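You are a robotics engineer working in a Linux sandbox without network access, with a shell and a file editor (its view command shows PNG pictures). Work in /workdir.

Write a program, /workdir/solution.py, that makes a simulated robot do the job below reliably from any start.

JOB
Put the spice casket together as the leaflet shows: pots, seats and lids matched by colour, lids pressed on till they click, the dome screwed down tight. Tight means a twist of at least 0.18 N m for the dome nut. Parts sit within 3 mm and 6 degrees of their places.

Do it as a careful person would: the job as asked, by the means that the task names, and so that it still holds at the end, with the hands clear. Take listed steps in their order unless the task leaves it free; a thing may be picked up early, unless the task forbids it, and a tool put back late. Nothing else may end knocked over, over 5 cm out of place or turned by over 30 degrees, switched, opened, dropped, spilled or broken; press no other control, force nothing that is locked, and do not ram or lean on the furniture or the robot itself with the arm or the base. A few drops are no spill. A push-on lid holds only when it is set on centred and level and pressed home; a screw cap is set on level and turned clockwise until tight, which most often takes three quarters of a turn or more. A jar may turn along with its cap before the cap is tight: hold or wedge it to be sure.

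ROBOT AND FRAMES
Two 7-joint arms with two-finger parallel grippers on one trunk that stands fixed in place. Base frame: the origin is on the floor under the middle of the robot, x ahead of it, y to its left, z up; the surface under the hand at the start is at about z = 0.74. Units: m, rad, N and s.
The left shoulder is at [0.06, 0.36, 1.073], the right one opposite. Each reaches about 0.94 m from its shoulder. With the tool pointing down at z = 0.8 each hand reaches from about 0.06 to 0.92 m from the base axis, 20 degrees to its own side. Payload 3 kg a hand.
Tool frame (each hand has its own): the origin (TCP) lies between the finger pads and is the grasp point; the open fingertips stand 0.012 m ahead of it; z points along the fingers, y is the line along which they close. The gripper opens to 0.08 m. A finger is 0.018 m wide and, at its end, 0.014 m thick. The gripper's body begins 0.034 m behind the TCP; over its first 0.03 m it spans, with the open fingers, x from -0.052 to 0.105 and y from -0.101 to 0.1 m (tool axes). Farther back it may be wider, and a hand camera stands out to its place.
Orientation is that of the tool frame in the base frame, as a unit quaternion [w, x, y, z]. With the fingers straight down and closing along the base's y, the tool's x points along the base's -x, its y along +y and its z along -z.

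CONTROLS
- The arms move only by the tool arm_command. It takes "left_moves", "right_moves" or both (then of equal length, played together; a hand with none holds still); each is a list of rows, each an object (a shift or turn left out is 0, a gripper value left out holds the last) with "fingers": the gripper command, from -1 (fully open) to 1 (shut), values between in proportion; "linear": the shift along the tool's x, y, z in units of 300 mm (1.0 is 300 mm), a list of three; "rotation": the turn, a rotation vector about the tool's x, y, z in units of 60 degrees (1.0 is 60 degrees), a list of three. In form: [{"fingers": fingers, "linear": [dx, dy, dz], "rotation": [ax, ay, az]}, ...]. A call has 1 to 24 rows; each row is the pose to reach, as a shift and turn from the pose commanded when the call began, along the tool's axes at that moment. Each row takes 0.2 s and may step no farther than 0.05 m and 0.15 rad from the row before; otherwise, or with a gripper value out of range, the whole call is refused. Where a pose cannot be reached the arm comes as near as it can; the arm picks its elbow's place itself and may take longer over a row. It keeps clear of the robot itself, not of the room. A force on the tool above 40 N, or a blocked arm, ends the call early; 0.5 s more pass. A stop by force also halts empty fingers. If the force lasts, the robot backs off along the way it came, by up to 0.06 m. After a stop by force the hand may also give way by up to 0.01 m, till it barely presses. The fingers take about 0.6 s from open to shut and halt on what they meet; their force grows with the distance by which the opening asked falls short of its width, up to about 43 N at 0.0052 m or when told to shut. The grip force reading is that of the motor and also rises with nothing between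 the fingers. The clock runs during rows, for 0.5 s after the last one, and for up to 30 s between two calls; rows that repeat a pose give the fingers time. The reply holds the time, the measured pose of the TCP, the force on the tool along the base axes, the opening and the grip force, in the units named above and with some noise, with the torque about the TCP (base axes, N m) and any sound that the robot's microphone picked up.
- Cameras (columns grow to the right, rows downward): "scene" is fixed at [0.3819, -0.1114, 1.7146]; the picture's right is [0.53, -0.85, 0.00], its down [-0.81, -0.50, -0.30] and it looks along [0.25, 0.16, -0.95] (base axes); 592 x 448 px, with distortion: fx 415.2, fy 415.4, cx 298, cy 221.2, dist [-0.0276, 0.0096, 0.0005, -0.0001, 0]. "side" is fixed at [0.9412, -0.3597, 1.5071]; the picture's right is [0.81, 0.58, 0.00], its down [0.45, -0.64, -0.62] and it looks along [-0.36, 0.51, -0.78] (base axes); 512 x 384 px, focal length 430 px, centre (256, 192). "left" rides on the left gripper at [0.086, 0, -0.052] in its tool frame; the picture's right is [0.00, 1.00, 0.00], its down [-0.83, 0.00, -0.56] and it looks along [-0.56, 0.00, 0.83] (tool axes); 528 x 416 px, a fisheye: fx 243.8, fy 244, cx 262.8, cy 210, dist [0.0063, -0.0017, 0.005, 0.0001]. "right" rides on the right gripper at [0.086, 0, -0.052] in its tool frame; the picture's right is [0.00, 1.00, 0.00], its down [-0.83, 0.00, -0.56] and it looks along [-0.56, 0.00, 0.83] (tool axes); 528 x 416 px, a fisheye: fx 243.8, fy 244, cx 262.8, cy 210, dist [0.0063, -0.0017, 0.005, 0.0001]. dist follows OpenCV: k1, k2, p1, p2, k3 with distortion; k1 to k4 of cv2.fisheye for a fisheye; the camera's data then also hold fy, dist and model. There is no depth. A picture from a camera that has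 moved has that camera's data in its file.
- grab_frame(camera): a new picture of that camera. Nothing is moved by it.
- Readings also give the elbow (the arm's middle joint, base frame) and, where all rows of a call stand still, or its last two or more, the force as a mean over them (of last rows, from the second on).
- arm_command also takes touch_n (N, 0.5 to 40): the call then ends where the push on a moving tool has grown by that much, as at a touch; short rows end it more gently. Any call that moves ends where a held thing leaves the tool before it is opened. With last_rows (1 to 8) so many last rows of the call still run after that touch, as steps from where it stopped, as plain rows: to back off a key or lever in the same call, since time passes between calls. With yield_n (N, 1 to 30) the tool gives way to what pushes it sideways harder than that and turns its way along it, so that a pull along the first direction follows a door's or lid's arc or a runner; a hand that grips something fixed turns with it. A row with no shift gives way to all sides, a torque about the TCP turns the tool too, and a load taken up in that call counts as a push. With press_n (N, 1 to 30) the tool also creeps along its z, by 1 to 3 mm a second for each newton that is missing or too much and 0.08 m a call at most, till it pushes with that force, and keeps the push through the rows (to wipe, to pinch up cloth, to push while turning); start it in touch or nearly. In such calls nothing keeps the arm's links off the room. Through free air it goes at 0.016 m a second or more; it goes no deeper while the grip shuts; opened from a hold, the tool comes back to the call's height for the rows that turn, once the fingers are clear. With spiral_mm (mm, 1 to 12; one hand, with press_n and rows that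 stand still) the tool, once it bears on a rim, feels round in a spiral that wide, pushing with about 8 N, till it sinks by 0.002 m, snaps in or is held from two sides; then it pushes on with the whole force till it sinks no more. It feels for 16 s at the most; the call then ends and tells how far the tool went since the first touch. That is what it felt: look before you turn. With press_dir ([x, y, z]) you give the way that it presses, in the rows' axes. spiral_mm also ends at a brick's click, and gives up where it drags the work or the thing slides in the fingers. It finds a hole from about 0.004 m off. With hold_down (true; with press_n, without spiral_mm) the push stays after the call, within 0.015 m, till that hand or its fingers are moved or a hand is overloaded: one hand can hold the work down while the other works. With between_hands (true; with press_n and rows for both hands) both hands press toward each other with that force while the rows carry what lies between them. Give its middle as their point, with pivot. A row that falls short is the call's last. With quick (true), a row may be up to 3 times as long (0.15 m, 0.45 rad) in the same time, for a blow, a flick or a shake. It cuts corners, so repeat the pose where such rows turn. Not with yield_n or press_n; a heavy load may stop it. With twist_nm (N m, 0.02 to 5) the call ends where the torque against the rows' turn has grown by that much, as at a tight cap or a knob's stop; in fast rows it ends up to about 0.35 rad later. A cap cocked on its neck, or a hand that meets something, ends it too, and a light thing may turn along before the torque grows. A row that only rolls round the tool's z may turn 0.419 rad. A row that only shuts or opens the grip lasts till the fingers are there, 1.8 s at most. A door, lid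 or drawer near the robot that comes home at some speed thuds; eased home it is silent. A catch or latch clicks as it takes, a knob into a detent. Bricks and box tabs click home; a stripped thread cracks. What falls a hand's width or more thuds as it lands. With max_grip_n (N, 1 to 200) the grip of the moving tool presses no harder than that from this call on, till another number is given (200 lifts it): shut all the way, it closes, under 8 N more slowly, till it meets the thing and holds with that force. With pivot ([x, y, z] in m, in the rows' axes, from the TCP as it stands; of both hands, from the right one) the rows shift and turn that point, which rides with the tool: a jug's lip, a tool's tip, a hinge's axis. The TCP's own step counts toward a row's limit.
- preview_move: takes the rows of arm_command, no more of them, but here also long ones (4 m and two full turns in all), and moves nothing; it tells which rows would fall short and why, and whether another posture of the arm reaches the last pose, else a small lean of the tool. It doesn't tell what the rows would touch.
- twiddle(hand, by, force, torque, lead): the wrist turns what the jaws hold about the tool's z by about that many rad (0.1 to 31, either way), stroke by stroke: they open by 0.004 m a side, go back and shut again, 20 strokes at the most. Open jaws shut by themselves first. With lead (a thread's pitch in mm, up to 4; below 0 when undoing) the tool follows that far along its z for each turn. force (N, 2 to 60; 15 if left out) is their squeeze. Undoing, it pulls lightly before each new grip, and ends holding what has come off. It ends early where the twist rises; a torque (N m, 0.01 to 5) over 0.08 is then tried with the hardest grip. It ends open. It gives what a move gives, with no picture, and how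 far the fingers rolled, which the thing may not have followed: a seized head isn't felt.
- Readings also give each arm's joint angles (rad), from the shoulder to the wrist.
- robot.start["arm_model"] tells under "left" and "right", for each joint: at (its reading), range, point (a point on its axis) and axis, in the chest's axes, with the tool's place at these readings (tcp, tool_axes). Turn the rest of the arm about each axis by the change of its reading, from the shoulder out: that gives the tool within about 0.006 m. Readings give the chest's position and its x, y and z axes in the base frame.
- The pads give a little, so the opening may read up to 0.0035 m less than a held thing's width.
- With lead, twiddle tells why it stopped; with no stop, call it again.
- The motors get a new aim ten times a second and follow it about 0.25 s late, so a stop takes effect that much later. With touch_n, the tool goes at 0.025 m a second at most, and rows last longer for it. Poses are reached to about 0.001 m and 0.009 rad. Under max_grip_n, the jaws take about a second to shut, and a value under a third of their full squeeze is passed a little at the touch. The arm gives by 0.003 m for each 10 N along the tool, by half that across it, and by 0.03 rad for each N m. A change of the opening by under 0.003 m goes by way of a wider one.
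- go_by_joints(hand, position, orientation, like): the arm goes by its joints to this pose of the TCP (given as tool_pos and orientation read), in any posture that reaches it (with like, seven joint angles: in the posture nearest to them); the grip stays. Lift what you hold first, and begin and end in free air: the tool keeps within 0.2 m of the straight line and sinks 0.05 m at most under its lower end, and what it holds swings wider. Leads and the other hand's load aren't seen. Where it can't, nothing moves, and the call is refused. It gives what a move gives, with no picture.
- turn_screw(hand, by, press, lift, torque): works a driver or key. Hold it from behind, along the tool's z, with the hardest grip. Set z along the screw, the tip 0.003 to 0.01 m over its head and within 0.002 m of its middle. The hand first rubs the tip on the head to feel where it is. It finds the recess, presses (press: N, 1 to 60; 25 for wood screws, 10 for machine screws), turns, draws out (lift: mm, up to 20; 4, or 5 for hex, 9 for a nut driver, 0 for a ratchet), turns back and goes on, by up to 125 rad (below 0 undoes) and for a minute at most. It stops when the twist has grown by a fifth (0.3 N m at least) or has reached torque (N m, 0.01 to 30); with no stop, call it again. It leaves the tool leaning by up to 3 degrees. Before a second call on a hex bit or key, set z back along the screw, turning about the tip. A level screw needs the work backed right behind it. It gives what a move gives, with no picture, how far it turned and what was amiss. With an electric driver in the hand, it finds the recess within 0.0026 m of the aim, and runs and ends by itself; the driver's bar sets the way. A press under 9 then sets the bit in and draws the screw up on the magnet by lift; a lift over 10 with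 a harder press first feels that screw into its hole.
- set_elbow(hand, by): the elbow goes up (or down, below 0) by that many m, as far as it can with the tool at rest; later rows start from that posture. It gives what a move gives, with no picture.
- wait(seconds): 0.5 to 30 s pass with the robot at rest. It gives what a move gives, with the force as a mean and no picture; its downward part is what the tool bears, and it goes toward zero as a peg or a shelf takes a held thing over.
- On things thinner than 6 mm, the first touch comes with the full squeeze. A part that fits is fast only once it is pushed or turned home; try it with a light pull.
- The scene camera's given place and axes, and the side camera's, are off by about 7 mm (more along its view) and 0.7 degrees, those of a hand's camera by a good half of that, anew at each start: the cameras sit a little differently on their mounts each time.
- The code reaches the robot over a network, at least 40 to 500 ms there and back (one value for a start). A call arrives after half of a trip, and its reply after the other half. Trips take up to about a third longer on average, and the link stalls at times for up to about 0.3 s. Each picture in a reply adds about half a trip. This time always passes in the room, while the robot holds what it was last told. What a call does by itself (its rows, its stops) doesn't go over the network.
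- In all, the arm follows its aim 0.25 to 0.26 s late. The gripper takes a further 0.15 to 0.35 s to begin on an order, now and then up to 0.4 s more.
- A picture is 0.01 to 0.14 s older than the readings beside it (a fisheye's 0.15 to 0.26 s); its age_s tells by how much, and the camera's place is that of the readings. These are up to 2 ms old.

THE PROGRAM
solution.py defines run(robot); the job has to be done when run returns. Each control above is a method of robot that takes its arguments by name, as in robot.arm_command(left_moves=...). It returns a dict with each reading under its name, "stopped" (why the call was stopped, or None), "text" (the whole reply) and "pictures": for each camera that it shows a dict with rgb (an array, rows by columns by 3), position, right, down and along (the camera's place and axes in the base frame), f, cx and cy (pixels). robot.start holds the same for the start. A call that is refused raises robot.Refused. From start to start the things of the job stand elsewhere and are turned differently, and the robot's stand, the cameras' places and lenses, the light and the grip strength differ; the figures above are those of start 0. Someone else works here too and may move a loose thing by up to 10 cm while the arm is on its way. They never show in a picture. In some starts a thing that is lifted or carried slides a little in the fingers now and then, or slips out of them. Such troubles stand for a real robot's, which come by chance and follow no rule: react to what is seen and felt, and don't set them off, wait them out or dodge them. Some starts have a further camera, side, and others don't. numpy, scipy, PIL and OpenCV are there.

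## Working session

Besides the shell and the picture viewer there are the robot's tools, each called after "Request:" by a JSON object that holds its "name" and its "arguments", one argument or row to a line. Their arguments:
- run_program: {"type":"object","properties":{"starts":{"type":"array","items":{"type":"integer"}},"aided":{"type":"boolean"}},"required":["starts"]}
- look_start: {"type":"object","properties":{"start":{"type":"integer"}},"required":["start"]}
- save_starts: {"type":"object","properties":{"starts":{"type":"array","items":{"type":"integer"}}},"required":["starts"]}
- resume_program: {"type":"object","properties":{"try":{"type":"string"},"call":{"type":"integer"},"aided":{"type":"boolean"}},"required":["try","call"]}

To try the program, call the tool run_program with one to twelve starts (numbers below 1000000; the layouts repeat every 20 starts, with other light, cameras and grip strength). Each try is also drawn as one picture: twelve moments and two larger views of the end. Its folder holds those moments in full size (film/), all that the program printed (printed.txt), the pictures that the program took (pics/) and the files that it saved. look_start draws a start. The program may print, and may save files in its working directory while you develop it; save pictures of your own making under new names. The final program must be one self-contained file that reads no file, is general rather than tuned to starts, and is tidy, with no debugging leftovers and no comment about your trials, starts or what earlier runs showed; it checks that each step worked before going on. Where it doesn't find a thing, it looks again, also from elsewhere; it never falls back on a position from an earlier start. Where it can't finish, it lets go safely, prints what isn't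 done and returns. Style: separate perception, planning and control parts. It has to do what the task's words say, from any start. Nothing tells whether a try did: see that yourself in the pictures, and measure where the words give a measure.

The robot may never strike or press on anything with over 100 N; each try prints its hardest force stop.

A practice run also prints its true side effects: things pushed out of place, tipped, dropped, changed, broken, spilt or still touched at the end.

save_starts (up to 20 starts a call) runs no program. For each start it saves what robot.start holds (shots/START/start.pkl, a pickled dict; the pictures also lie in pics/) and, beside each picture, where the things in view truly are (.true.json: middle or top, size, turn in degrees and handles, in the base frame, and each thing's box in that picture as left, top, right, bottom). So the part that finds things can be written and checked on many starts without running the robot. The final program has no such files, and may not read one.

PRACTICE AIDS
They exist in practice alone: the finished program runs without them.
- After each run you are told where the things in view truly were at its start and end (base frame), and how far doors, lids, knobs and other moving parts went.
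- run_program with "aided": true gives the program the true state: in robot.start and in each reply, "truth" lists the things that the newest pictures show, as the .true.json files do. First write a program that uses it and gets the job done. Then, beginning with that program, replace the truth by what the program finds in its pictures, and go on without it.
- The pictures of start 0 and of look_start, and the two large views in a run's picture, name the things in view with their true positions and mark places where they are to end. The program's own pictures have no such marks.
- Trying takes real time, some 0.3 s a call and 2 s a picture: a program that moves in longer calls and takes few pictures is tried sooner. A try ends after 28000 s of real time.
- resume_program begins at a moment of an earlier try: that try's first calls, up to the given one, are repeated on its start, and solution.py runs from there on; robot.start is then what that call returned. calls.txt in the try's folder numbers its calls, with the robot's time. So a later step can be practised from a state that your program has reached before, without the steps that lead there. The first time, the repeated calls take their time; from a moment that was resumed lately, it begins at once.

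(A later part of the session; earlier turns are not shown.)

Request:
{"name": "run_program", "arguments": {
  "starts": [53,62,63,64,65,66],
  "aided": true
}}

```text
start 53: the program ran to its end; ended at 167 s after 123 calls; force stops 0; side effects: none; picture: runs/013_start53/film.png
truly, at the start (base frame, m): casket dish middle [0.62, 0.155, 0.807], turned -90.0 degrees; red spice pot middle [0.7, 0.02, 0.771], turned -90.0 degrees; green spice pot middle [0.507, -0.16, 0.771], turned 19.0 degrees; blue spice pot middle [0.474, -0.04, 0.759], turned -58.0 degrees; white spice pot middle [0.7, -0.056, 0.771], turned -90.0 degrees; engraved dome middle [0.62, 0.342, 0.796], turned -90.0 degrees; red pot lid middle [0.54, -0.056, 0.763], turned -90.0 degrees; green pot lid middle [0.62, 0.02, 0.763], turned -90.0 degrees; blue pot lid middle [0.654, -0.155, 0.763], turned -40.0 degrees; white pot lid middle [0.62, -0.056, 0.763], turned -90.0 degrees; dome nut middle [0.754, -0.133, 0.755], turned -95.0 degrees; tumbler middle [0.606, -0.232, 0.769], turned -90.0 degrees; tumbler middle [0.606, -0.313, 0.769], turned -90.0 degrees; tumbler middle [0.525, -0.232, 0.769], turned -90.0 degrees; tumbler middle [0.525, -0.313, 0.769], turned -90.0 degrees; tumbler middle [0.606, -0.394, 0.769], turned -90.0 degrees
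truly, at the end (base frame, m): casket dish middle [0.62, 0.155, 0.807], turned -90.0 degrees; red spice pot middle [0.7, 0.02, 0.771], turned -90.0 degrees; green spice pot middle [0.507, -0.16, 0.771], turned 19.0 degrees; blue spice pot middle [0.474, -0.04, 0.759], turned -58.0 degrees; white spice pot middle [0.592, 0.126, 0.776], turned 68.0 degrees; engraved dome middle [0.62, 0.342, 0.796], turned -90.0 degrees; red pot lid middle [0.54, -0.056, 0.763], turned -90.0 degrees; green pot lid middle [0.62, 0.02, 0.763], turned -90.0 degrees; blue pot lid middle [0.654, -0.155, 0.763], turned -40.0 degrees; white pot lid middle [0.62, -0.056, 0.763], turned -90.0 degrees; dome nut middle [0.754, -0.133, 0.755], turned -95.0 degrees; blue work board middle [0.62, 0.13, 0.746], turned -90.0 degrees; casket leaflet middle [0.881, 0.139, 0.873], turned -98.0 degrees; tumbler middle [0.525, -0.232, 0.769], turned -90.0 degrees; tumbler middle [0.606, -0.232, 0.769], turned -90.0 degrees; unfinished tray middle [0.675, 0.625, 0.761], turned -150.0 degrees
truly, parts that move: brown carton left wall turns from 90 (shut) to 0 (open) degrees: 2 at the start, 2 to 2 on the way, 2 at the end; brown carton left bottom flap turns from 90 (shut) to 0 (open) degrees: 0 at the start, 0 to 0 on the way, 0 at the end; brown carton left top flap turns from 90 (shut) to 0 (open) degrees: 0 at the start, 0 to 0 on the way, 0 at the end; brown carton front bottom flap turns from 90 (shut) to 0 (open) degrees: 0 at the start, 0 to 0 on the way, 0 at the end
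Traceback (most recent call last):
  File "solution.py", line 1710, in run
    try: job.run()
         ~~~~~~~^^
  File "solution.py", line 1626, in run
    self.park()
    ~~~~~~~~~^^
  File "solution.py", line 1323, in park
    self.go(sided_pose(self.arm.side, *PARK), FULL_OPENING)
    ~~~~~~~^^^^^^^^^^^^^^^^^^^^^^^^^^^^^^^^^^^^^^^^^^^^^^^^
  File "solution.py", line 1318, in go
    raise OutOfReach(f"the {arm.side} arm cannot get there")
<run_path>.OutOfReach: the right arm cannot get there

fitted 1 clock 128.1 cpu 67

start 62: the program ran to its end; ended at 235 s after 129 calls; force stops 0; side effects: none; picture: runs/013_start62/film.png
truly, at the start (base frame, m): casket dish middle [0.586, 0.242, 0.807], turned -3.0 degrees; red spice pot middle [0.737, 0.162, 0.771], turned 140.0 degrees; green spice pot middle [0.57, -0.034, 0.771], turned -113.0 degrees; blue spice pot middle [0.508, 0.105, 0.759], turned 139.0 degrees; white spice pot middle [0.77, 0.033, 0.771], turned -147.0 degrees; engraved dome middle [0.67, 0.442, 0.796], turned -90.0 degrees; red pot lid middle [0.497, 0.035, 0.751], turned 178.0 degrees; green pot lid middle [0.67, 0.12, 0.763], turned -90.0 degrees; blue pot lid middle [0.713, -0.033, 0.763], turned -88.0 degrees; white pot lid middle [0.67, 0.044, 0.763], turned -90.0 degrees; dome nut middle [0.756, -0.097, 0.755], turned -71.0 degrees; tumbler middle [0.575, -0.213, 0.769], turned -90.0 degrees; tumbler middle [0.575, -0.132, 0.769], turned -90.0 degrees; tumbler middle [0.656, -0.213, 0.769], turned -90.0 degrees; tumbler middle [0.656, -0.132, 0.769], turned -90.0 degrees; tumbler middle [0.575, -0.294, 0.769], turned -90.0 degrees
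truly, at the end (base frame, m): casket dish middle [0.586, 0.242, 0.807], turned -3.0 degrees; red spice pot middle [0.737, 0.162, 0.771], turned 140.0 degrees; green spice pot middle [0.57, -0.034, 0.771], turned -113.0 degrees; blue spice pot middle [0.556, 0.215, 0.776], turned -22.0 degrees; white spice pot middle [0.77, 0.033, 0.771], turned -147.0 degrees; engraved dome middle [0.67, 0.442, 0.796], turned -90.0 degrees; red pot lid middle [0.497, 0.035, 0.751], turned 178.0 degrees; green pot lid middle [0.67, 0.12, 0.763], turned -90.0 degrees; blue pot lid middle [0.713, -0.033, 0.763], turned -88.0 degrees; white pot lid middle [0.67, 0.044, 0.763], turned -90.0 degrees; dome nut middle [0.756, -0.097, 0.755], turned -71.0 degrees; blue work board middle [0.67, 0.23, 0.746], turned -90.0 degrees; tumbler middle [0.575, -0.132, 0.769], turned -90.0 degrees; tumbler middle [0.656, -0.132, 0.769], turned -90.0 degrees; casket leaflet middle [0.939, 0.186, 0.873], turned -92.0 degrees; tumbler middle [0.575, -0.213, 0.769], turned -90.0 degrees
truly, parts that move: brown carton left bottom flap turns from 90 (shut) to 0 (open) degrees: 0 at the start, 0 to 0 on the way, 0 at the end; brown carton front bottom flap turns from 90 (shut) to 0 (open) degrees: 0 at the start, 0 to 0 on the way, 0 at the end; brown carton left wall turns from 90 (shut) to 0 (open) degrees: 2 at the start, 2 to 2 on the way, 2 at the end; brown carton back bottom flap turns from 90 (shut) to 0 (open) degrees: 0 at the start, 0 to 0 on the way, 0 at the end
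Traceback (most recent call last):
  File "solution.py", line 1710, in run
    try: job.run()
         ~~~~~~~^^
  File "solution.py", line 1626, in run
    self.park()
    ~~~~~~~~~^^
  File "solution.py", line 1323, in park
    self.go(sided_pose(self.arm.side, *PARK), FULL_OPENING)
    ~~~~~~~^^^^^^^^^^^^^^^^^^^^^^^^^^^^^^^^^^^^^^^^^^^^^^^^
  File "solution.py", line 1318, in go
    raise OutOfReach(f"the {arm.side} arm cannot get there")
<run_path>.OutOfReach: the right arm cannot get there

fitted 1 clock 181.1 cpu 68

start 63: the program ran to its end; ended at 123 s after 89 calls; force stops 0; side effects: pot blue is still touched; picture: runs/013_start63/film.png
truly, at the start (base frame, m): casket dish middle [0.62, 0.055, 0.807], turned -90.0 degrees; red spice pot middle [0.72, -0.083, 0.771], turned 13.0 degrees; green spice pot middle [0.474, -0.236, 0.759], turned 104.0 degrees; blue spice pot middle [0.461, -0.131, 0.759], turned -96.0 degrees; white spice pot middle [0.7, -0.156, 0.771], turned -90.0 degrees; engraved dome middle [0.62, 0.242, 0.796], turned -90.0 degrees; red pot lid middle [0.596, -0.216, 0.763], turned 89.0 degrees; green pot lid middle [0.62, -0.08, 0.763], turned -90.0 degrees; blue pot lid middle [0.677, -0.264, 0.763], turned -4.0 degrees; white pot lid middle [0.62, -0.156, 0.763], turned -90.0 degrees; dome nut middle [0.769, -0.215, 0.755], turned 85.0 degrees; tumbler middle [0.525, -0.413, 0.769], turned -90.0 degrees; tumbler middle [0.525, -0.332, 0.769], turned -90.0 degrees; tumbler middle [0.606, -0.413, 0.769], turned -90.0 degrees; tumbler middle [0.606, -0.332, 0.769], turned -90.0 degrees; tumbler middle [0.525, -0.494, 0.769], turned -90.0 degrees
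truly, at the end (base frame, m): casket dish middle [0.62, 0.055, 0.807], turned -90.0 degrees; red spice pot middle [0.72, -0.083, 0.771], turned 13.0 degrees; green spice pot middle [0.474, -0.236, 0.759], turned 104.0 degrees; blue spice pot middle [0.592, 0.083, 0.776], turned 31.0 degrees; white spice pot middle [0.7, -0.156, 0.771], turned -90.0 degrees; engraved dome middle [0.62, 0.242, 0.796], turned -90.0 degrees; red pot lid middle [0.596, -0.216, 0.763], turned 89.0 degrees; green pot lid middle [0.62, -0.08, 0.763], turned -90.0 degrees; blue pot lid middle [0.677, -0.264, 0.763], turned -4.0 degrees; white pot lid middle [0.62, -0.156, 0.763], turned -90.0 degrees; dome nut middle [0.769, -0.215, 0.755], turned 85.0 degrees; blue work board middle [0.62, 0.03, 0.746], turned -90.0 degrees; casket leaflet middle [0.885, 0.061, 0.873], turned -86.0 degrees; tumbler middle [0.606, -0.332, 0.769], turned -90.0 degrees; tumbler middle [0.525, -0.332, 0.769], turned -90.0 degrees; unfinished tray middle [0.675, 0.525, 0.761], turned -150.0 degrees
truly, parts that move: brown carton left wall turns from 90 (shut) to 0 (open) degrees: 2 at the start, 2 to 2 on the way, 2 at the end; brown carton left bottom flap turns from 90 (shut) to 0 (open) degrees: 0 at the start, 0 to 0 on the way, 0 at the end; brown carton left top flap turns from 90 (shut) to 0 (open) degrees: 0 at the start, 0 to 0 on the way, 0 at the end
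line 1656, in call
    _log(f'  #{s.n} {side[0]} {len(rows)}r', np.array(rows[-1]['linear']) * 300, (np.array(rows[-1]['rotation']) * 60).round().astype(int), {a: round(float(b), 2) for a, b in k.items() if 'moves' not in a} or '', '->', np.array(r[side + '_tool_pos']) * 1000, 'F', r[side + '_force'], 'Tz', r[side + '_ft_torque'][2], 'w', round(r[side + '_width'] * 1000, 1), r[side + '_grasp_force'], 'q', np.array(r[side + '_joint angles'])[[2, 4, 5, 6]], extra)
                                                                                                                                                      ~~~~~^^^
TypeError: float() argument must be a string or a real number, not 'list'

fitted 0 clock 123.4 cpu 30

start 64: the program ran to its end; ended at 191 s after 119 calls; force stops 0; side effects: pot blue is still touched; picture: runs/013_start64/film.png
truly, at the start (base frame, m): casket dish middle [0.62, 0.105, 0.807], turned -90.0 degrees; red spice pot middle [0.7, -0.03, 0.771], turned -90.0 degrees; green spice pot middle [0.502, -0.212, 0.771], turned 15.0 degrees; blue spice pot middle [0.477, 0.055, 0.764], turned -96.0 degrees; white spice pot middle [0.7, -0.106, 0.771], turned -90.0 degrees; engraved dome middle [0.62, 0.292, 0.796], turned -90.0 degrees; red pot lid middle [0.508, -0.107, 0.763], turned 18.0 degrees; green pot lid middle [0.546, -0.02, 0.763], turned -109.0 degrees; blue pot lid middle [0.73, -0.172, 0.763], turned 30.0 degrees; white pot lid middle [0.62, -0.106, 0.763], turned -90.0 degrees; dome nut middle [0.661, -0.242, 0.755], turned -79.0 degrees; tumbler middle [0.525, -0.363, 0.769], turned -90.0 degrees; tumbler middle [0.606, -0.363, 0.769], turned -90.0 degrees; tumbler middle [0.525, -0.282, 0.769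], turned -90.0 degrees; tumbler middle [0.606, -0.282, 0.769], turned -90.0 degrees; tumbler middle [0.525, -0.444, 0.769], turned -90.0 degrees
truly, at the end (base frame, m): casket dish middle [0.619, 0.105, 0.807], turned -90.0 degrees; red spice pot middle [0.7, -0.03, 0.771], turned -90.0 degrees; green spice pot middle [0.502, -0.212, 0.771], turned 15.0 degrees; blue spice pot middle [0.59, 0.133, 0.776], turned 16.0 degrees; white spice pot middle [0.592, 0.076, 0.776], turned 83.0 degrees; engraved dome middle [0.62, 0.292, 0.796], turned -90.0 degrees; red pot lid middle [0.508, -0.107, 0.763], turned 18.0 degrees; green pot lid middle [0.546, -0.02, 0.763], turned -109.0 degrees; blue pot lid middle [0.73, -0.172, 0.763], turned 30.0 degrees; white pot lid middle [0.62, -0.106, 0.763], turned -90.0 degrees; dome nut middle [0.661, -0.242, 0.755], turned -79.0 degrees; blue work board middle [0.62, 0.08, 0.746], turned -90.0 degrees; casket leaflet middle [0.883, 0.035, 0.873], turned -93.0 degrees; tumbler middle [0.606, -0.282, 0.769], turned -90.0 degrees; tumbler middle [0.525, -0.282, 0.769], turned -90.0 degrees; unfinished tray middle [0.675, 0.575, 0.761], turned -150.0 degrees
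truly, parts that move: brown carton left wall turns from 90 (shut) to 0 (open) degrees: 2 at the start, 2 to 2 on the way, 2 at the end; brown carton left bottom flap turns from 90 (shut) to 0 (open) degrees: 0 at the start, 0 to 0 on the way, 0 at the end; brown carton left top flap turns from 90 (shut) to 0 (open) degrees: 0 at the start, 0 to 0 on the way, 0 at the end
line 1656, in call
    _log(f'  #{s.n} {side[0]} {len(rows)}r', np.array(rows[-1]['linear']) * 300, (np.array(rows[-1]['rotation']) * 60).round().astype(int), {a: round(float(b), 2) for a, b in k.items() if 'moves' not in a} or '', '->', np.array(r[side + '_tool_pos']) * 1000, 'F', r[side + '_force'], 'Tz', r[side + '_ft_torque'][2], 'w', round(r[side + '_width'] * 1000, 1), r[side + '_grasp_force'], 'q', np.array(r[side + '_joint angles'])[[2, 4, 5, 6]], extra)
                                                                                                                                                      ~~~~~^^^
TypeError: float() argument must be a string or a real number, not 'list'

fitted 1 clock 191.2 cpu 32

start 65: the program ran to its end; ended at 122 s after 89 calls; force stops 0; side effects: pot white is still touched; picture: runs/013_start65/film.png
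truly, at the start (base frame, m): casket dish middle [0.621, 0.143, 0.807], turned -89.0 degrees; red spice pot middle [0.704, 0.01, 0.771], turned -89.0 degrees; green spice pot middle [0.444, -0.1, 0.759], turned 151.0 degrees; blue spice pot middle [0.493, 0.007, 0.767], turned 31.0 degrees; white spice pot middle [0.716, -0.087, 0.771], turned 76.0 degrees; engraved dome middle [0.617, 0.33, 0.796], turned -89.0 degrees; red pot lid middle [0.517, -0.066, 0.763], turned -179.0 degrees; green pot lid middle [0.624, 0.008, 0.763], turned -89.0 degrees; blue pot lid middle [0.644, -0.137, 0.763], turned 58.0 degrees; white pot lid middle [0.626, -0.068, 0.763], turned -89.0 degrees; dome nut middle [0.786, -0.124, 0.755], turned -115.0 degrees; tumbler middle [0.606, -0.232, 0.769], turned -90.0 degrees; tumbler middle [0.606, -0.313, 0.769], turned -90.0 degrees; blue work board middle [0.622, 0.118, 0.746], turned -89.0 degrees; tumbler middle [0.525, -0.232, 0.769], turned -90.0 degrees; tumbler middle [0.525, -0.313, 0.769], turned -90.0 degrees
truly, at the end (base frame, m): casket dish middle [0.621, 0.143, 0.807], turned -89.0 degrees; red spice pot middle [0.704, 0.01, 0.771], turned -89.0 degrees; green spice pot middle [0.444, -0.1, 0.759], turned 151.0 degrees; blue spice pot middle [0.493, 0.007, 0.767], turned 30.0 degrees; white spice pot middle [0.594, 0.115, 0.776], turned -110.0 degrees; engraved dome middle [0.617, 0.33, 0.796], turned -89.0 degrees; red pot lid middle [0.517, -0.066, 0.763], turned -179.0 degrees; green pot lid middle [0.624, 0.008, 0.763], turned -89.0 degrees; blue pot lid middle [0.644, -0.137, 0.763], turned 58.0 degrees; white pot lid middle [0.626, -0.068, 0.763], turned -89.0 degrees; dome nut middle [0.786, -0.124, 0.755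], turned -115.0 degrees; blue work board middle [0.622, 0.118, 0.746], turned -89.0 degrees; casket leaflet middle [0.876, 0.131, 0.873], turned -92.0 degrees; tumbler middle [0.606, -0.232, 0.769], turned -90.0 degrees; tumbler middle [0.525, -0.232, 0.769], turned -90.0 degrees; tumbler middle [0.606, -0.313, 0.769], turned -90.0 degrees
truly, parts that move: brown carton left wall turns from 90 (shut) to 0 (open) degrees: 2 at the start, 2 to 2 on the way, 2 at the end; brown carton left bottom flap turns from 90 (shut) to 0 (open) degrees: 0 at the start, 0 to 0 on the way, 0 at the end; brown carton left top flap turns from 90 (shut) to 0 (open) degrees: 0 at the start, 0 to 0 on the way, 0 at the end; brown carton front bottom flap turns from 90 (shut) to 0 (open) degrees: 0 at the start, 0 to 0 on the way, 0 at the end
line 1656, in call
    _log(f'  #{s.n} {side[0]} {len(rows)}r', np.array(rows[-1]['linear']) * 300, (np.array(rows[-1]['rotation']) * 60).round().astype(int), {a: round(float(b), 2) for a, b in k.items() if 'moves' not in a} or '', '->', np.array(r[side + '_tool_pos']) * 1000, 'F', r[side + '_force'], 'Tz', r[side + '_ft_torque'][2], 'w', round(r[side + '_width'] * 1000, 1), r[side + '_grasp_force'], 'q', np.array(r[side + '_joint angles'])[[2, 4, 5, 6]], extra)
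                                                                                                                                                      ~~~~~^^^
TypeError: float() argument must be a string or a real number, not 'list'

fitted 0 clock 121.6 cpu 30

start 66: the program ran to its end; ended at 199 s after 129 calls; force stops 0; side effects: pot white is still touched; picture: runs/013_start66/film.png
truly, at the start (base frame, m): casket dish middle [0.671, 0.055, 0.807], turned 178.0 degrees; red spice pot middle [0.669, -0.082, 0.771], turned 88.0 degrees; green spice pot middle [0.489, -0.251, 0.767], turned -53.0 degrees; blue spice pot middle [0.478, -0.009, 0.765], turned -29.0 degrees; white spice pot middle [0.7, -0.156, 0.771], turned -90.0 degrees; engraved dome middle [0.62, 0.242, 0.796], turned -90.0 degrees; red pot lid middle [0.475, -0.144, 0.751], turned -99.0 degrees; green pot lid middle [0.56, -0.085, 0.763], turned 178.0 degrees; blue pot lid middle [0.669, -0.24, 0.763], turned -149.0 degrees; white pot lid middle [0.563, -0.159, 0.763], turned 162.0 degrees; dome nut middle [0.443, -0.072, 0.755], turned -29.0 degrees; tumbler middle [0.525, -0.332, 0.769], turned -90.0 degrees; tumbler middle [0.606, -0.332, 0.769], turned -90.0 degrees; tumbler middle [0.525, -0.413, 0.769], turned -90.0 degrees; tumbler middle [0.606, -0.413, 0.769], turned -90.0 degrees; tumbler middle [0.525, -0.494, 0.769], turned -90.0 degrees
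truly, at the end (base frame, m): casket dish middle [0.671, 0.055, 0.807], turned 178.0 degrees; red spice pot middle [0.447, 0.123, 0.759], turned 88.0 degrees; green spice pot middle [0.489, -0.251, 0.767], turned -53.0 degrees; blue spice pot middle [0.478, -0.009, 0.765], turned -29.0 degrees; white spice pot middle [0.645, 0.083, 0.776], turned -56.0 degrees; engraved dome middle [0.62, 0.242, 0.796], turned -90.0 degrees; red pot lid middle [0.475, -0.144, 0.751], turned -99.0 degrees; green pot lid middle [0.56, -0.085, 0.763], turned 178.0 degrees; blue pot lid middle [0.669, -0.24, 0.763], turned -149.0 degrees; white pot lid middle [0.563, -0.159, 0.763], turned 162.0 degrees; dome nut middle [0.443, -0.072, 0.755], turned -29.0 degrees; blue work board middle [0.62, 0.03, 0.746], turned -90.0 degrees; casket leaflet middle [0.877, -0.062, 0.873], turned -94.0 degrees; tumbler middle [0.606, -0.332, 0.769], turned -90.0 degrees; unfinished tray middle [0.675, 0.525, 0.761], turned -150.0 degrees; tumbler middle [0.525, -0.332, 0.769], turned -90.0 degrees
truly, parts that move: brown carton left wall turns from 90 (shut) to 0 (open) degrees: 2 at the start, 2 to 2 on the way, 2 at the end; brown carton left bottom flap turns from 90 (shut) to 0 (open) degrees: 0 at the start, 0 to 0 on the way, 0 at the end; brown carton left top flap turns from 90 (shut) to 0 (open) degrees: 0 at the start, 0 to 0 on the way, 0 at the end
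126 trouble: the red pot cannot be put in with this grip
160 trouble: the right arm was stopped: stopped in row 15 (right hand): the held thing left the tool; the commanded pose is now the measured one
line 1656, in call
    _log(f'  #{s.n} {side[0]} {len(rows)}r', np.array(rows[-1]['linear']) * 300, (np.array(rows[-1]['rotation']) * 60).round().astype(int), {a: round(float(b), 2) for a, b in k.items() if 'moves' not in a} or '', '->', np.array(r[side + '_tool_pos']) * 1000, 'F', r[side + '_force'], 'Tz', r[side + '_ft_torque'][2], 'w', round(r[side + '_width'] * 1000, 1), r[side + '_grasp_force'], 'q', np.array(r[side + '_joint angles'])[[2, 4, 5, 6]], extra)
                                                                                                                                                      ~~~~~^^^
TypeError: float() argument must be a string or a real number, not 'list'

fitted 0 clock 199.2 cpu 40
```

```bash
cd /workdir; sed -i "s/{a: round(float(b), 2) for a, b in k.items() if 'moves' not in a}/{a: round(float(b), 2) for a, b in k.items() if 'moves' not in a and a != 'press_dir'}/" dev/tail.py; tail -n 42 runs/013_start53/log.txt | cut -c1-330 | head -30; echo; grep -A12 "GRIP red" runs/013_start66/log.txt | head -30 | cut -c1-260
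```

```text
 128.1   #109 preview_move right hand would fall short: row 22, 23, 24 (row 22: joint 2, 7 at its end (1 is at the shoulder); short by 0.01 m and 2.217 rad; another posture of the arm reaches the last pose)
 128.1 TAKE green pot left cost 1.4 direct True pitch -0.12 z [ 0.7 -0.9 -9.9] cpu 52
 128.1   #110 preview_move right hand would fall short: row 22, 23, 24 (row 22: joint 2, 7 at its end (1 is at the shoulder); short by 0.01 m and 2.217 rad; another posture of the arm reaches the last pose)
 128.1 TAKE green pot left cost 1.4 direct True pitch -0.12 z [ 0.7 -0.9 -9.9] cpu 53
 128.1   #111 preview_move right hand would fall short: row 22, 23, 24 (row 22: joint 2, 7 at its end (1 is at the shoulder); short by 0.01 m and 2.217 rad; another posture of the arm reaches the last pose)
 128.1 TAKE green pot left cost 1.4 direct True pitch -0.12 z [ 0.7 -0.9 -9.9] cpu 54
 128.1   #112 preview_move right hand would fall short: row 22, 23, 24 (row 22: joint 2, 7 at its end (1 is at the shoulder); short by 0.01 m and 2.217 rad; another posture of the arm reaches the last pose)
 128.1 TAKE green pot left cost 1.4 direct True pitch -0.12 z [ 0.7 -0.9 -9.9] cpu 56
 128.1   #113 preview_move right hand would fall short: row 22, 23, 24 (row 22: joint 2, 7 at its end (1 is at the shoulder); short by 0.01 m and 2.217 rad; another posture of the arm reaches the last pose)
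 128.1 TAKE green pot left cost 1.4 direct True pitch -0.12 z [ 0.7 -0.9 -9.9] cpu 57
 128.1   #114 preview_move right hand would fall short: row 22, 23, 24 (row 22: joint 2, 7 at its end (1 is at the shoulder); short by 0.01 m and 2.217 rad; another posture of the arm reaches the last pose)
 128.1 TAKE green pot left cost 1.4 direct True pitch -0.12 z [ 0.7 -0.9 -9.9] cpu 59
 128.1   #115 preview_move right hand would fall short: row 22, 23, 24 (row 22: joint 2, 7 at its end (1 is at the shoulder); short by 0.01 m and 2.217 rad; another posture of the arm reaches the last pose)
 128.1 TAKE green pot left cost 1.4 direct True pitch -0.12 z [ 0.7 -0.9 -9.9] cpu 60
 128.1   #116 preview_move right hand would fall short: row 22, 23, 24 (row 22: joint 2, 7 at its end (1 is at the shoulder); short by 0.01 m and 2.217 rad; another posture of the arm reaches the last pose)
 128.1 TAKE green pot left cost 1.4 direct True pitch -0.12 z [ 0.7 -0.9 -9.9] cpu 61
 128.1   #117 preview_move right hand would fall short: row 22, 23, 24 (row 22: joint 2, 7 at its end (1 is at the shoulder); short by 0.01 m and 2.217 rad; another posture of the arm reaches the last pose)
 128.1 TAKE green pot left cost 1.4 direct True pitch -0.12 z [ 0.7 -0.9 -9.9] cpu 62
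 128.1   #118 preview_move right hand would fall short: row 22, 23, 24 (row 22: joint 2, 7 at its end (1 is at the shoulder); short by 0.01 m and 2.217 rad; another posture of the arm reaches the last pose)
 128.1 TAKE green pot left cost 1.4 direct True pitch -0.12 z [ 0.7 -0.9 -9.9] cpu 63
 128.1   #119 preview_move right hand would fall short: row 22, 23, 24 (row 22: joint 2, 7 at its end (1 is at the shoulder); short by 0.01 m and 2.217 rad; another posture of the arm reaches the last pose)
 128.1 TAKE green pot left cost 1.4 direct True pitch -0.12 z [ 0.7 -0.9 -9.9] cpu 65
 128.1   #120 preview_move right hand would fall short: row 22, 23, 24 (row 22: joint 2, 7 at its end (1 is at the shoulder); short by 0.01 m and 2.217 rad; another posture of the arm reaches the last pose)
 128.1 TAKE green pot left cost 1.4 direct True pitch -0.12 z [ 0.7 -0.9 -9.9] cpu 66
 128.1   #121 preview_move right hand would fall short: row 22, 23, 24 (row 22: joint 2, 7 at its end (1 is at the shoulder); short by 0.01 m and 2.217 rad; another posture of the arm reaches the last pose)
 128.1 TAKE green pot left cost 1.4 direct True pitch -0.12 z [ 0.7 -0.9 -9.9] cpu 67
 128.1   #122 preview_move right hand would fall short: row 22, 23, 24 (row 22: joint 2, 7 at its end (1 is at the shoulder); short by 0.01 m and 2.217 rad; another posture of the arm reaches the last pose)
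 128.1   #123 preview_move right hand would fall short: row 22, 23, 24 (row 22: joint 2, 7 at its end (1 is at the shoulder); short by 0.01 m and 2.217 rad; another posture of the arm reaches the last pose)
 128.1 Traceback (most recent call last):
  File "solution.py", line 1710, in run

 132.8 GRIP red pot [451.8 126.3 784.2] tilt 0.3 sup 0.90 | err [ 0.8 -0.7  0.2] true tilt 0 (#88) moved [-0.  0.  0.] [ 0.  0. -0.] foot [-4.4  0.  34.2] pitch 6.9
 134.4   #89 r 2r [ 0.  -4.7 13.6] [0 0 0]  -> [446.6 122.5 786.5] F [-0.6, 0.2, -1.7] Tz 0.01 w 43.6 32.3 q [ 0.2 -0.   0.6  1.4] 
 135.6   #90 r 2r [-0.7  1.1 -0.1] [0 0 0]  -> [447.6 123.3 786.2] F [0.5, -0.1, -0.8] Tz 0.02 w 43.6 32.7 q [ 0.2 -0.   0.6  1.4] 
 137.5   #91 r 9r [-3.2 -0.1 25.8] [0 0 0] {'touch_n': 4.0} -> [447.6 122.7 774.6] F [0.2, 0.6, -0.8] Tz -0.03 w 43.6 32.8 q [ 0.2 -0.   0.6  1.4] 
 138.9   #92 r 2r [0. 0. 0.] [0 0 0]  -> [447.6 122.6 774.5] F [0.3, -0.1, -0.5] Tz 0.02 w 56.6 0.1 q [ 0.2 -0.   0.6  1.4] 
 140.0   #93 r 2r [  3.7   0.1 -29.8] [0 0 0]  -> [446.5 121.6 804.2] F [0.0, 0.2, -0.4] Tz 0.02 w 56.6 0.2 q [0.2 0.  0.6 1.4] 
 141.3   #94 r 2r [  3.1   0.1 -24.8] [0 0 0]  -> [447.9 122.8 829.6] F [-1.2, 0.3, -0.7] Tz 0.02 w 56.6 0.1 q [0.2 0.  0.7 1.4] 
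 142.5   #96 picture 19
 142.5 SEE red pot [448.2 123.  759. ] tilt 0.0 sup 0.93 | err [ 1.2 -0.   0. ] true tilt 0 (#96)
 142.5 TAKE white pot right cost 1.1 direct True pitch -0.12 z [-1.2 -0.2 -9.9] cpu 33
 148.2   #98 r 10r [-358.8 -110.1  -57.4] [  5   0 -37]  -> [ 705.9 -152.6  842.7] F [-1.2, -0.4, -0.3] Tz -0.06 w 56.6 0.1 q [ 0.2 -0.1  1.   0.2] 
 149.4   #100 picture 20
 149.4 SEE white pot [ 700.9 -155.3  771. ] tilt 0.0 sup 0.72 | err [0.9 0.7 0. ] true tilt 0 (#100)
```

```bash
cd /workdir && ls && wc -l src/*.py dev/tail.py && cat mk.sh && cat src/a_head.py
```

```text
data
dev
mk.sh
mont.py
pics
pr.sh
runs
sheet.py
shots
solution.py
src
start0
tab.py
v
  243 src/a_head.py
  302 src/b_see.py
  154 src/b_sef.py
  125 src/b_seg.py
  338 src/c_plan.py
  468 src/d_act.py
   84 dev/tail.py
 1714 total
#!/bin/bash
cd /workdir
if [ "$1" = final ]; then cat src/*.py > solution.py; else cat src/*.py dev/tail.py | sed "s/^#OPTS/_DROP = {}; _DROPFROM = 0; _OFFSET = 0; _MAXCLOCK = 2500; _MAXPICS = 170; $1/" > solution.py; fi
python -m py_compile solution.py && wc -l solution.py; rm -rf __pycache__
"""Assemble the spice casket: pots into their seats, lids onto the pots, dome on, nut tight.

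The file has four parts: the shapes of the kit and the hand, perception, planning and control.
Lengths are in metres and angles in radians unless a name or a comment says otherwise.
"""
import copy
from dataclasses import dataclass
from typing import NamedTuple

import cv2
import numpy as np
from scipy import ndimage
from scipy.spatial import cKDTree
from scipy.spatial.transform import Rotation

# ======================================================================================
# Geometry: helpers, the kit's shapes and the hand's shape
# ======================================================================================

UP = np.array([0.0, 0.0, 1.0])
WOOD, BOARD, BRASS, RED, GREEN, BLUE, WHITE, GREY, MIRROR = range(9)
COLOURS = {"red": RED, "green": GREEN, "blue": BLUE, "white": WHITE}


def unit(v):
    v = np.asarray(v, float)
    return v / (np.linalg.norm(v, axis=-1, keepdims=True) + 1e-12)


def turn(rotation_vector):
    return Rotation.from_rotvec(rotation_vector).as_matrix()


def rotvec(matrix):
    return Rotation.from_matrix(matrix).as_rotvec()


def swing(a, b):
    """The shortest rotation that takes direction a to direction b."""
    normal = np.cross(a, b)
    sine = np.linalg.norm(normal)
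    if sine < 1e-9:
        normal = np.cross(a, np.eye(3)[np.argmin(np.abs(a))])
    return turn(unit(normal) * np.arctan2(sine, a @ b))


def angle_between(a, b):
    return np.arccos(np.clip(a @ b, -1, 1))


def heading(angle):
    """The level unit vector (or vectors) at this angle from the base's x."""
    return np.stack([np.cos(angle), np.sin(angle), np.zeros_like(angle, float)], -1)


def bearing(v):
    return np.arctan2(v[..., 1], v[..., 0])


def wrap(angle):
    return (angle + np.pi) % (2 * np.pi) - np.pi


def ramp(x, zero, one):
    return np.clip((x - zero) / (one - zero), 0, 1)


class Piece:
    """A surface of revolution; each row is (radius mm, height mm, material up to the next row)."""

    def __init__(self, rows):
        rows = np.array(rows, float)
        self.r, self.z = rows[:, 0] / 1000, rows[:, 1] / 1000
        self.material = rows[:-1, 2].astype(int)
        self.offset = np.zeros(3)
        self.middle = UP * (self.z.min() + self.z.max()) / 2
        self.extent = np.hypot(self.r, self.z - self.middle[2]).max()

    def shifted(self, offset):
        piece = copy.copy(self)
        piece.offset, piece.middle = self.offset + offset, self.middle + offset
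        return piece


def pot_piece(paint):
    return Piece([(0, 0.3, BRASS), (21.8, 0.3, BRASS), (21.8, 9.8, paint), (21.8, 27.7, BRASS), (22, 38, BRASS),
                  (19.3, 38, BRASS), (19.3, 2, BRASS), (0, 2, BRASS)])


def lid_piece(paint):
    return Piece([(0, 0.7, BRASS), (18.4, 0.7, BRASS), (19, 6.3, BRASS), (22, 6.3, BRASS), (22, 7.8, BRASS),
                  (20, 8.4, paint), (5.7, 9.3, MIRROR), (6.8, 20.3, BRASS), (4.4, 22.2, BRASS), (0, 23, BRASS)])


def seat_piece(paint):
    return Piece([(25, 4.6, paint), (25.4, 12.1, paint), (23, 12.1, paint), (23, 5, paint), (0, 5, paint)])


DISH_PIECE = Piece([(0, 0.8, BRASS), (76.6, 0.8, BRASS), (77, 10.2, BRASS), (70, 10.2, BRASS), (69.8, 21.5, BRASS),
                    (67.5, 22, BRASS), (67.5, 4.6, BRASS), (0, 4.6, BRASS)])
POST_PIECE = Piece([(3.9, 4.6, MIRROR), (3.9, 100, GREY), (3.9, 109, GREY), (3, 110, GREY), (0, 110, GREY)])
DOME_PIECE = Piece([(72, 0.4, BRASS), (76.8, 0.4, BRASS), (76.8, 3, GREY), (75, 38.7, GREY), (70.3, 50.8, GREY),
                    (58.2, 61.2, GREY), (41.5, 67.5, GREY), (14.3, 71.6, BRASS), (13.3, 87, BRASS), (15, 87.2, BRASS),
                    (15.1, 89, BRASS), (5, 89, MIRROR), (5, 72, MIRROR)])
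NUT_PIECE = Piece([(0, 0.2, BRASS), (9.4, 0.2, BRASS), (10, 3, BRASS), (13.9, 5.8, BRASS), (13.6, 18.3, BRASS),
                   (3, 24, BRASS), (3.9, 26.2, BRASS), (0, 30, BRASS)])

SEAT_ANGLE = {"red": 0.0, "green": np.pi / 2, "blue": np.pi, "white": -np.pi / 2}
SEAT_CIRCLE = 0.040
SEAT_FLOOR = 0.005      # a seated pot's foot over the dish's foot
LID_HOME = 0.032        # a home lid's foot over its pot's foot
DOME_HOME = 0.0105      # the seated dome's foot over the dish's foot
POST_TOP = 0.110
NUT_HOME = 0.0997       # the tight nut's foot over the dish's foot
THREAD_PITCH = 0.00125
THREAD_ANGLE = 38.0     # from the top of the thread to the tight nut
BOARD_THICKNESS = 0.012
BOARD_RIM = 0.005       # the wooden rim round the board's blue top
TABLE = 0.74            # each arm's heights are shifted so that the table, as it sees it, lies here

POTS, LIDS = ([f"{colour} {kind}" for colour in COLOURS] for kind in ("pot", "lid"))
STEPS = [POTS, LIDS, ["dome"], ["nut"]]
PARTS = ["dish", "dome", *POTS, *LIDS, "nut"]


def seat_offset(colour):
    return SEAT_CIRCLE * heading(SEAT_ANGLE[colour])


def home_offset(name):
    """Where a part's foot belongs, in the dish's frame."""
    colour, _, kind = name.rpartition(" ")
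    height = {"pot": SEAT_FLOOR, "lid": SEAT_FLOOR + LID_HOME, "dome": DOME_HOME, "nut": NUT_HOME, "post": 0}[kind]
    return UP * height + (seat_offset(colour) if colour else 0)


def pieces_of(kind, colour):
    if kind == "dish":
        return [DISH_PIECE, POST_PIECE] + [seat_piece(COLOURS[c]).shifted(seat_offset(c)) for c in COLOURS]
    if kind in ("pot", "lid"):
        return [(pot_piece if kind == "pot" else lid_piece)(COLOURS[colour])]
    return [{"dome": DOME_PIECE, "nut": NUT_PIECE, "post": POST_PIECE}[kind]]


class Thing:
    """A part of the kit at a pose: `foot` is the middle of its underside, `axes` its frame."""

    def __init__(self, name, foot=(0, 0, 0), axes=np.eye(3)):
        self.name = name
        self.colour, _, self.kind = name.rpartition(" ")
        self.pieces = pieces_of(self.kind, self.colour)
        self.radius = max(p.r.max() for p in self.pieces)
        self.height = max(p.z.max() for p in self.pieces)
        self.foot, self.axes = np.array(foot, float), axes
        self.covered = False    # true of the dish once the dome is on it
        self.support = 0.0      # the share of its outline that the pictures bore out
        self.span = 0.0         # its width between the fingers, while it is held

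    def at(self, foot, axes=None):
        moved = copy.copy(self)
        moved.foot, moved.axes = np.array(foot, float), self.axes if axes is None else axes
        return moved

    def point(self, local):
        return self.foot + np.asarray(local) @ self.axes.T

    @property
    def axis(self):
        return self.axes[:, 2]

    @property
    def middle(self):
        return self.foot + self.axis * self.height / 2

    @property
    def tilt(self):
        return angle_between(self.axis, UP)

    def upright(self, foot):
        return self.at(foot, swing(self.axis, UP) @ self.axes)

    def surface(self, step=0.004):
        """Points spread over the whole surface."""
        points = []
        for piece in self.pieces:
            along = np.r_[0, np.cumsum(np.hypot(np.diff(piece.r), np.diff(piece.z)))]
            for s in np.union1d(along, np.arange(0, along[-1], step)):
                r, z = np.interp(s, along, piece.r), np.interp(s, along, piece.z)
                ring = heading(np.linspace(0, 2 * np.pi, 2 + int(2 * np.pi * r / step), endpoint=False))
                points.append(piece.offset + r * ring + z * UP)
        return self.point(np.vstack(points))


class Pose(NamedTuple):
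    """A pose of a tool, or an array of them. A `grip` is a held thing, given in the tool's frame."""
    place: np.ndarray
    axes: np.ndarray

    def raised(self, height):
        return Pose(self.place + UP * height, self.axes)

    def shifted(self, local):
        return Pose(self.place + self.axes @ np.asarray(local, float), self.axes)

    def turned(self, rotation, pivot):
        return Pose(pivot + rotation @ (self.place - pivot), rotation @ self.axes)

    def grip_on(self, thing):
        return thing.at((thing.foot - self.place) @ self.axes, self.axes.T @ thing.axes)

    def carrying(self, grip):
        return grip.at(self.place + self.axes @ grip.foot, self.axes @ grip.axes)

    def each(self):
        return [Pose(*pose) for pose in zip(*self)]


def hand_axes(yaw, pitch):
    """Fingers down and camera toward the robot, then pitched (camera down) and turned about the vertical."""
    return turn(np.multiply.outer(yaw, UP)) @ turn([0, -pitch, 0]) @ np.diag([-1.0, 1.0, -1.0])


CAMERA_PLACE = np.array([0.086, 0.0, -0.052])      # in the tool's frame
CAMERA_ALONG = unit([-0.5627, 0.0, 0.8266])
FULL_OPENING = 0.08


def finger_boxes(opening):
    """Both fingers as boxes (lowest corner, highest corner) in the tool's frame."""
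    half = opening / 2
    one = [((-0.009, half, -0.012), (0.009, half + 0.0145, 0.012)),
           ((-0.010, half + 0.008, -0.021), (0.010, half + 0.023, -0.010)),
           ((-0.011, half + 0.014, -0.036), (0.011, half + 0.030, -0.019))]
    other = [((lo[0], -hi[1], lo[2]), (hi[0], -lo[1], hi[2])) for lo, hi in one]
    return np.array(one + other)


BODY_BOXES = np.array([((-0.021, -0.102, -0.060), (0.021, 0.102, -0.034)),      # palm
                       ((-0.032, -0.102, -0.105), (0.032, 0.102, -0.055)),
                       ((-0.053, -0.017, -0.085), (-0.028, 0.017, -0.044)),     # plug box
                       ((0.025, -0.008, -0.103), (0.085, 0.008, -0.075)),       # camera stalk
                       ((0.074, -0.018, -0.090), (0.110, 0.018, -0.048)),       # camera
                       ((-0.060, -0.060, -0.270), (0.060, 0.060, -0.100))])     # wrist
```

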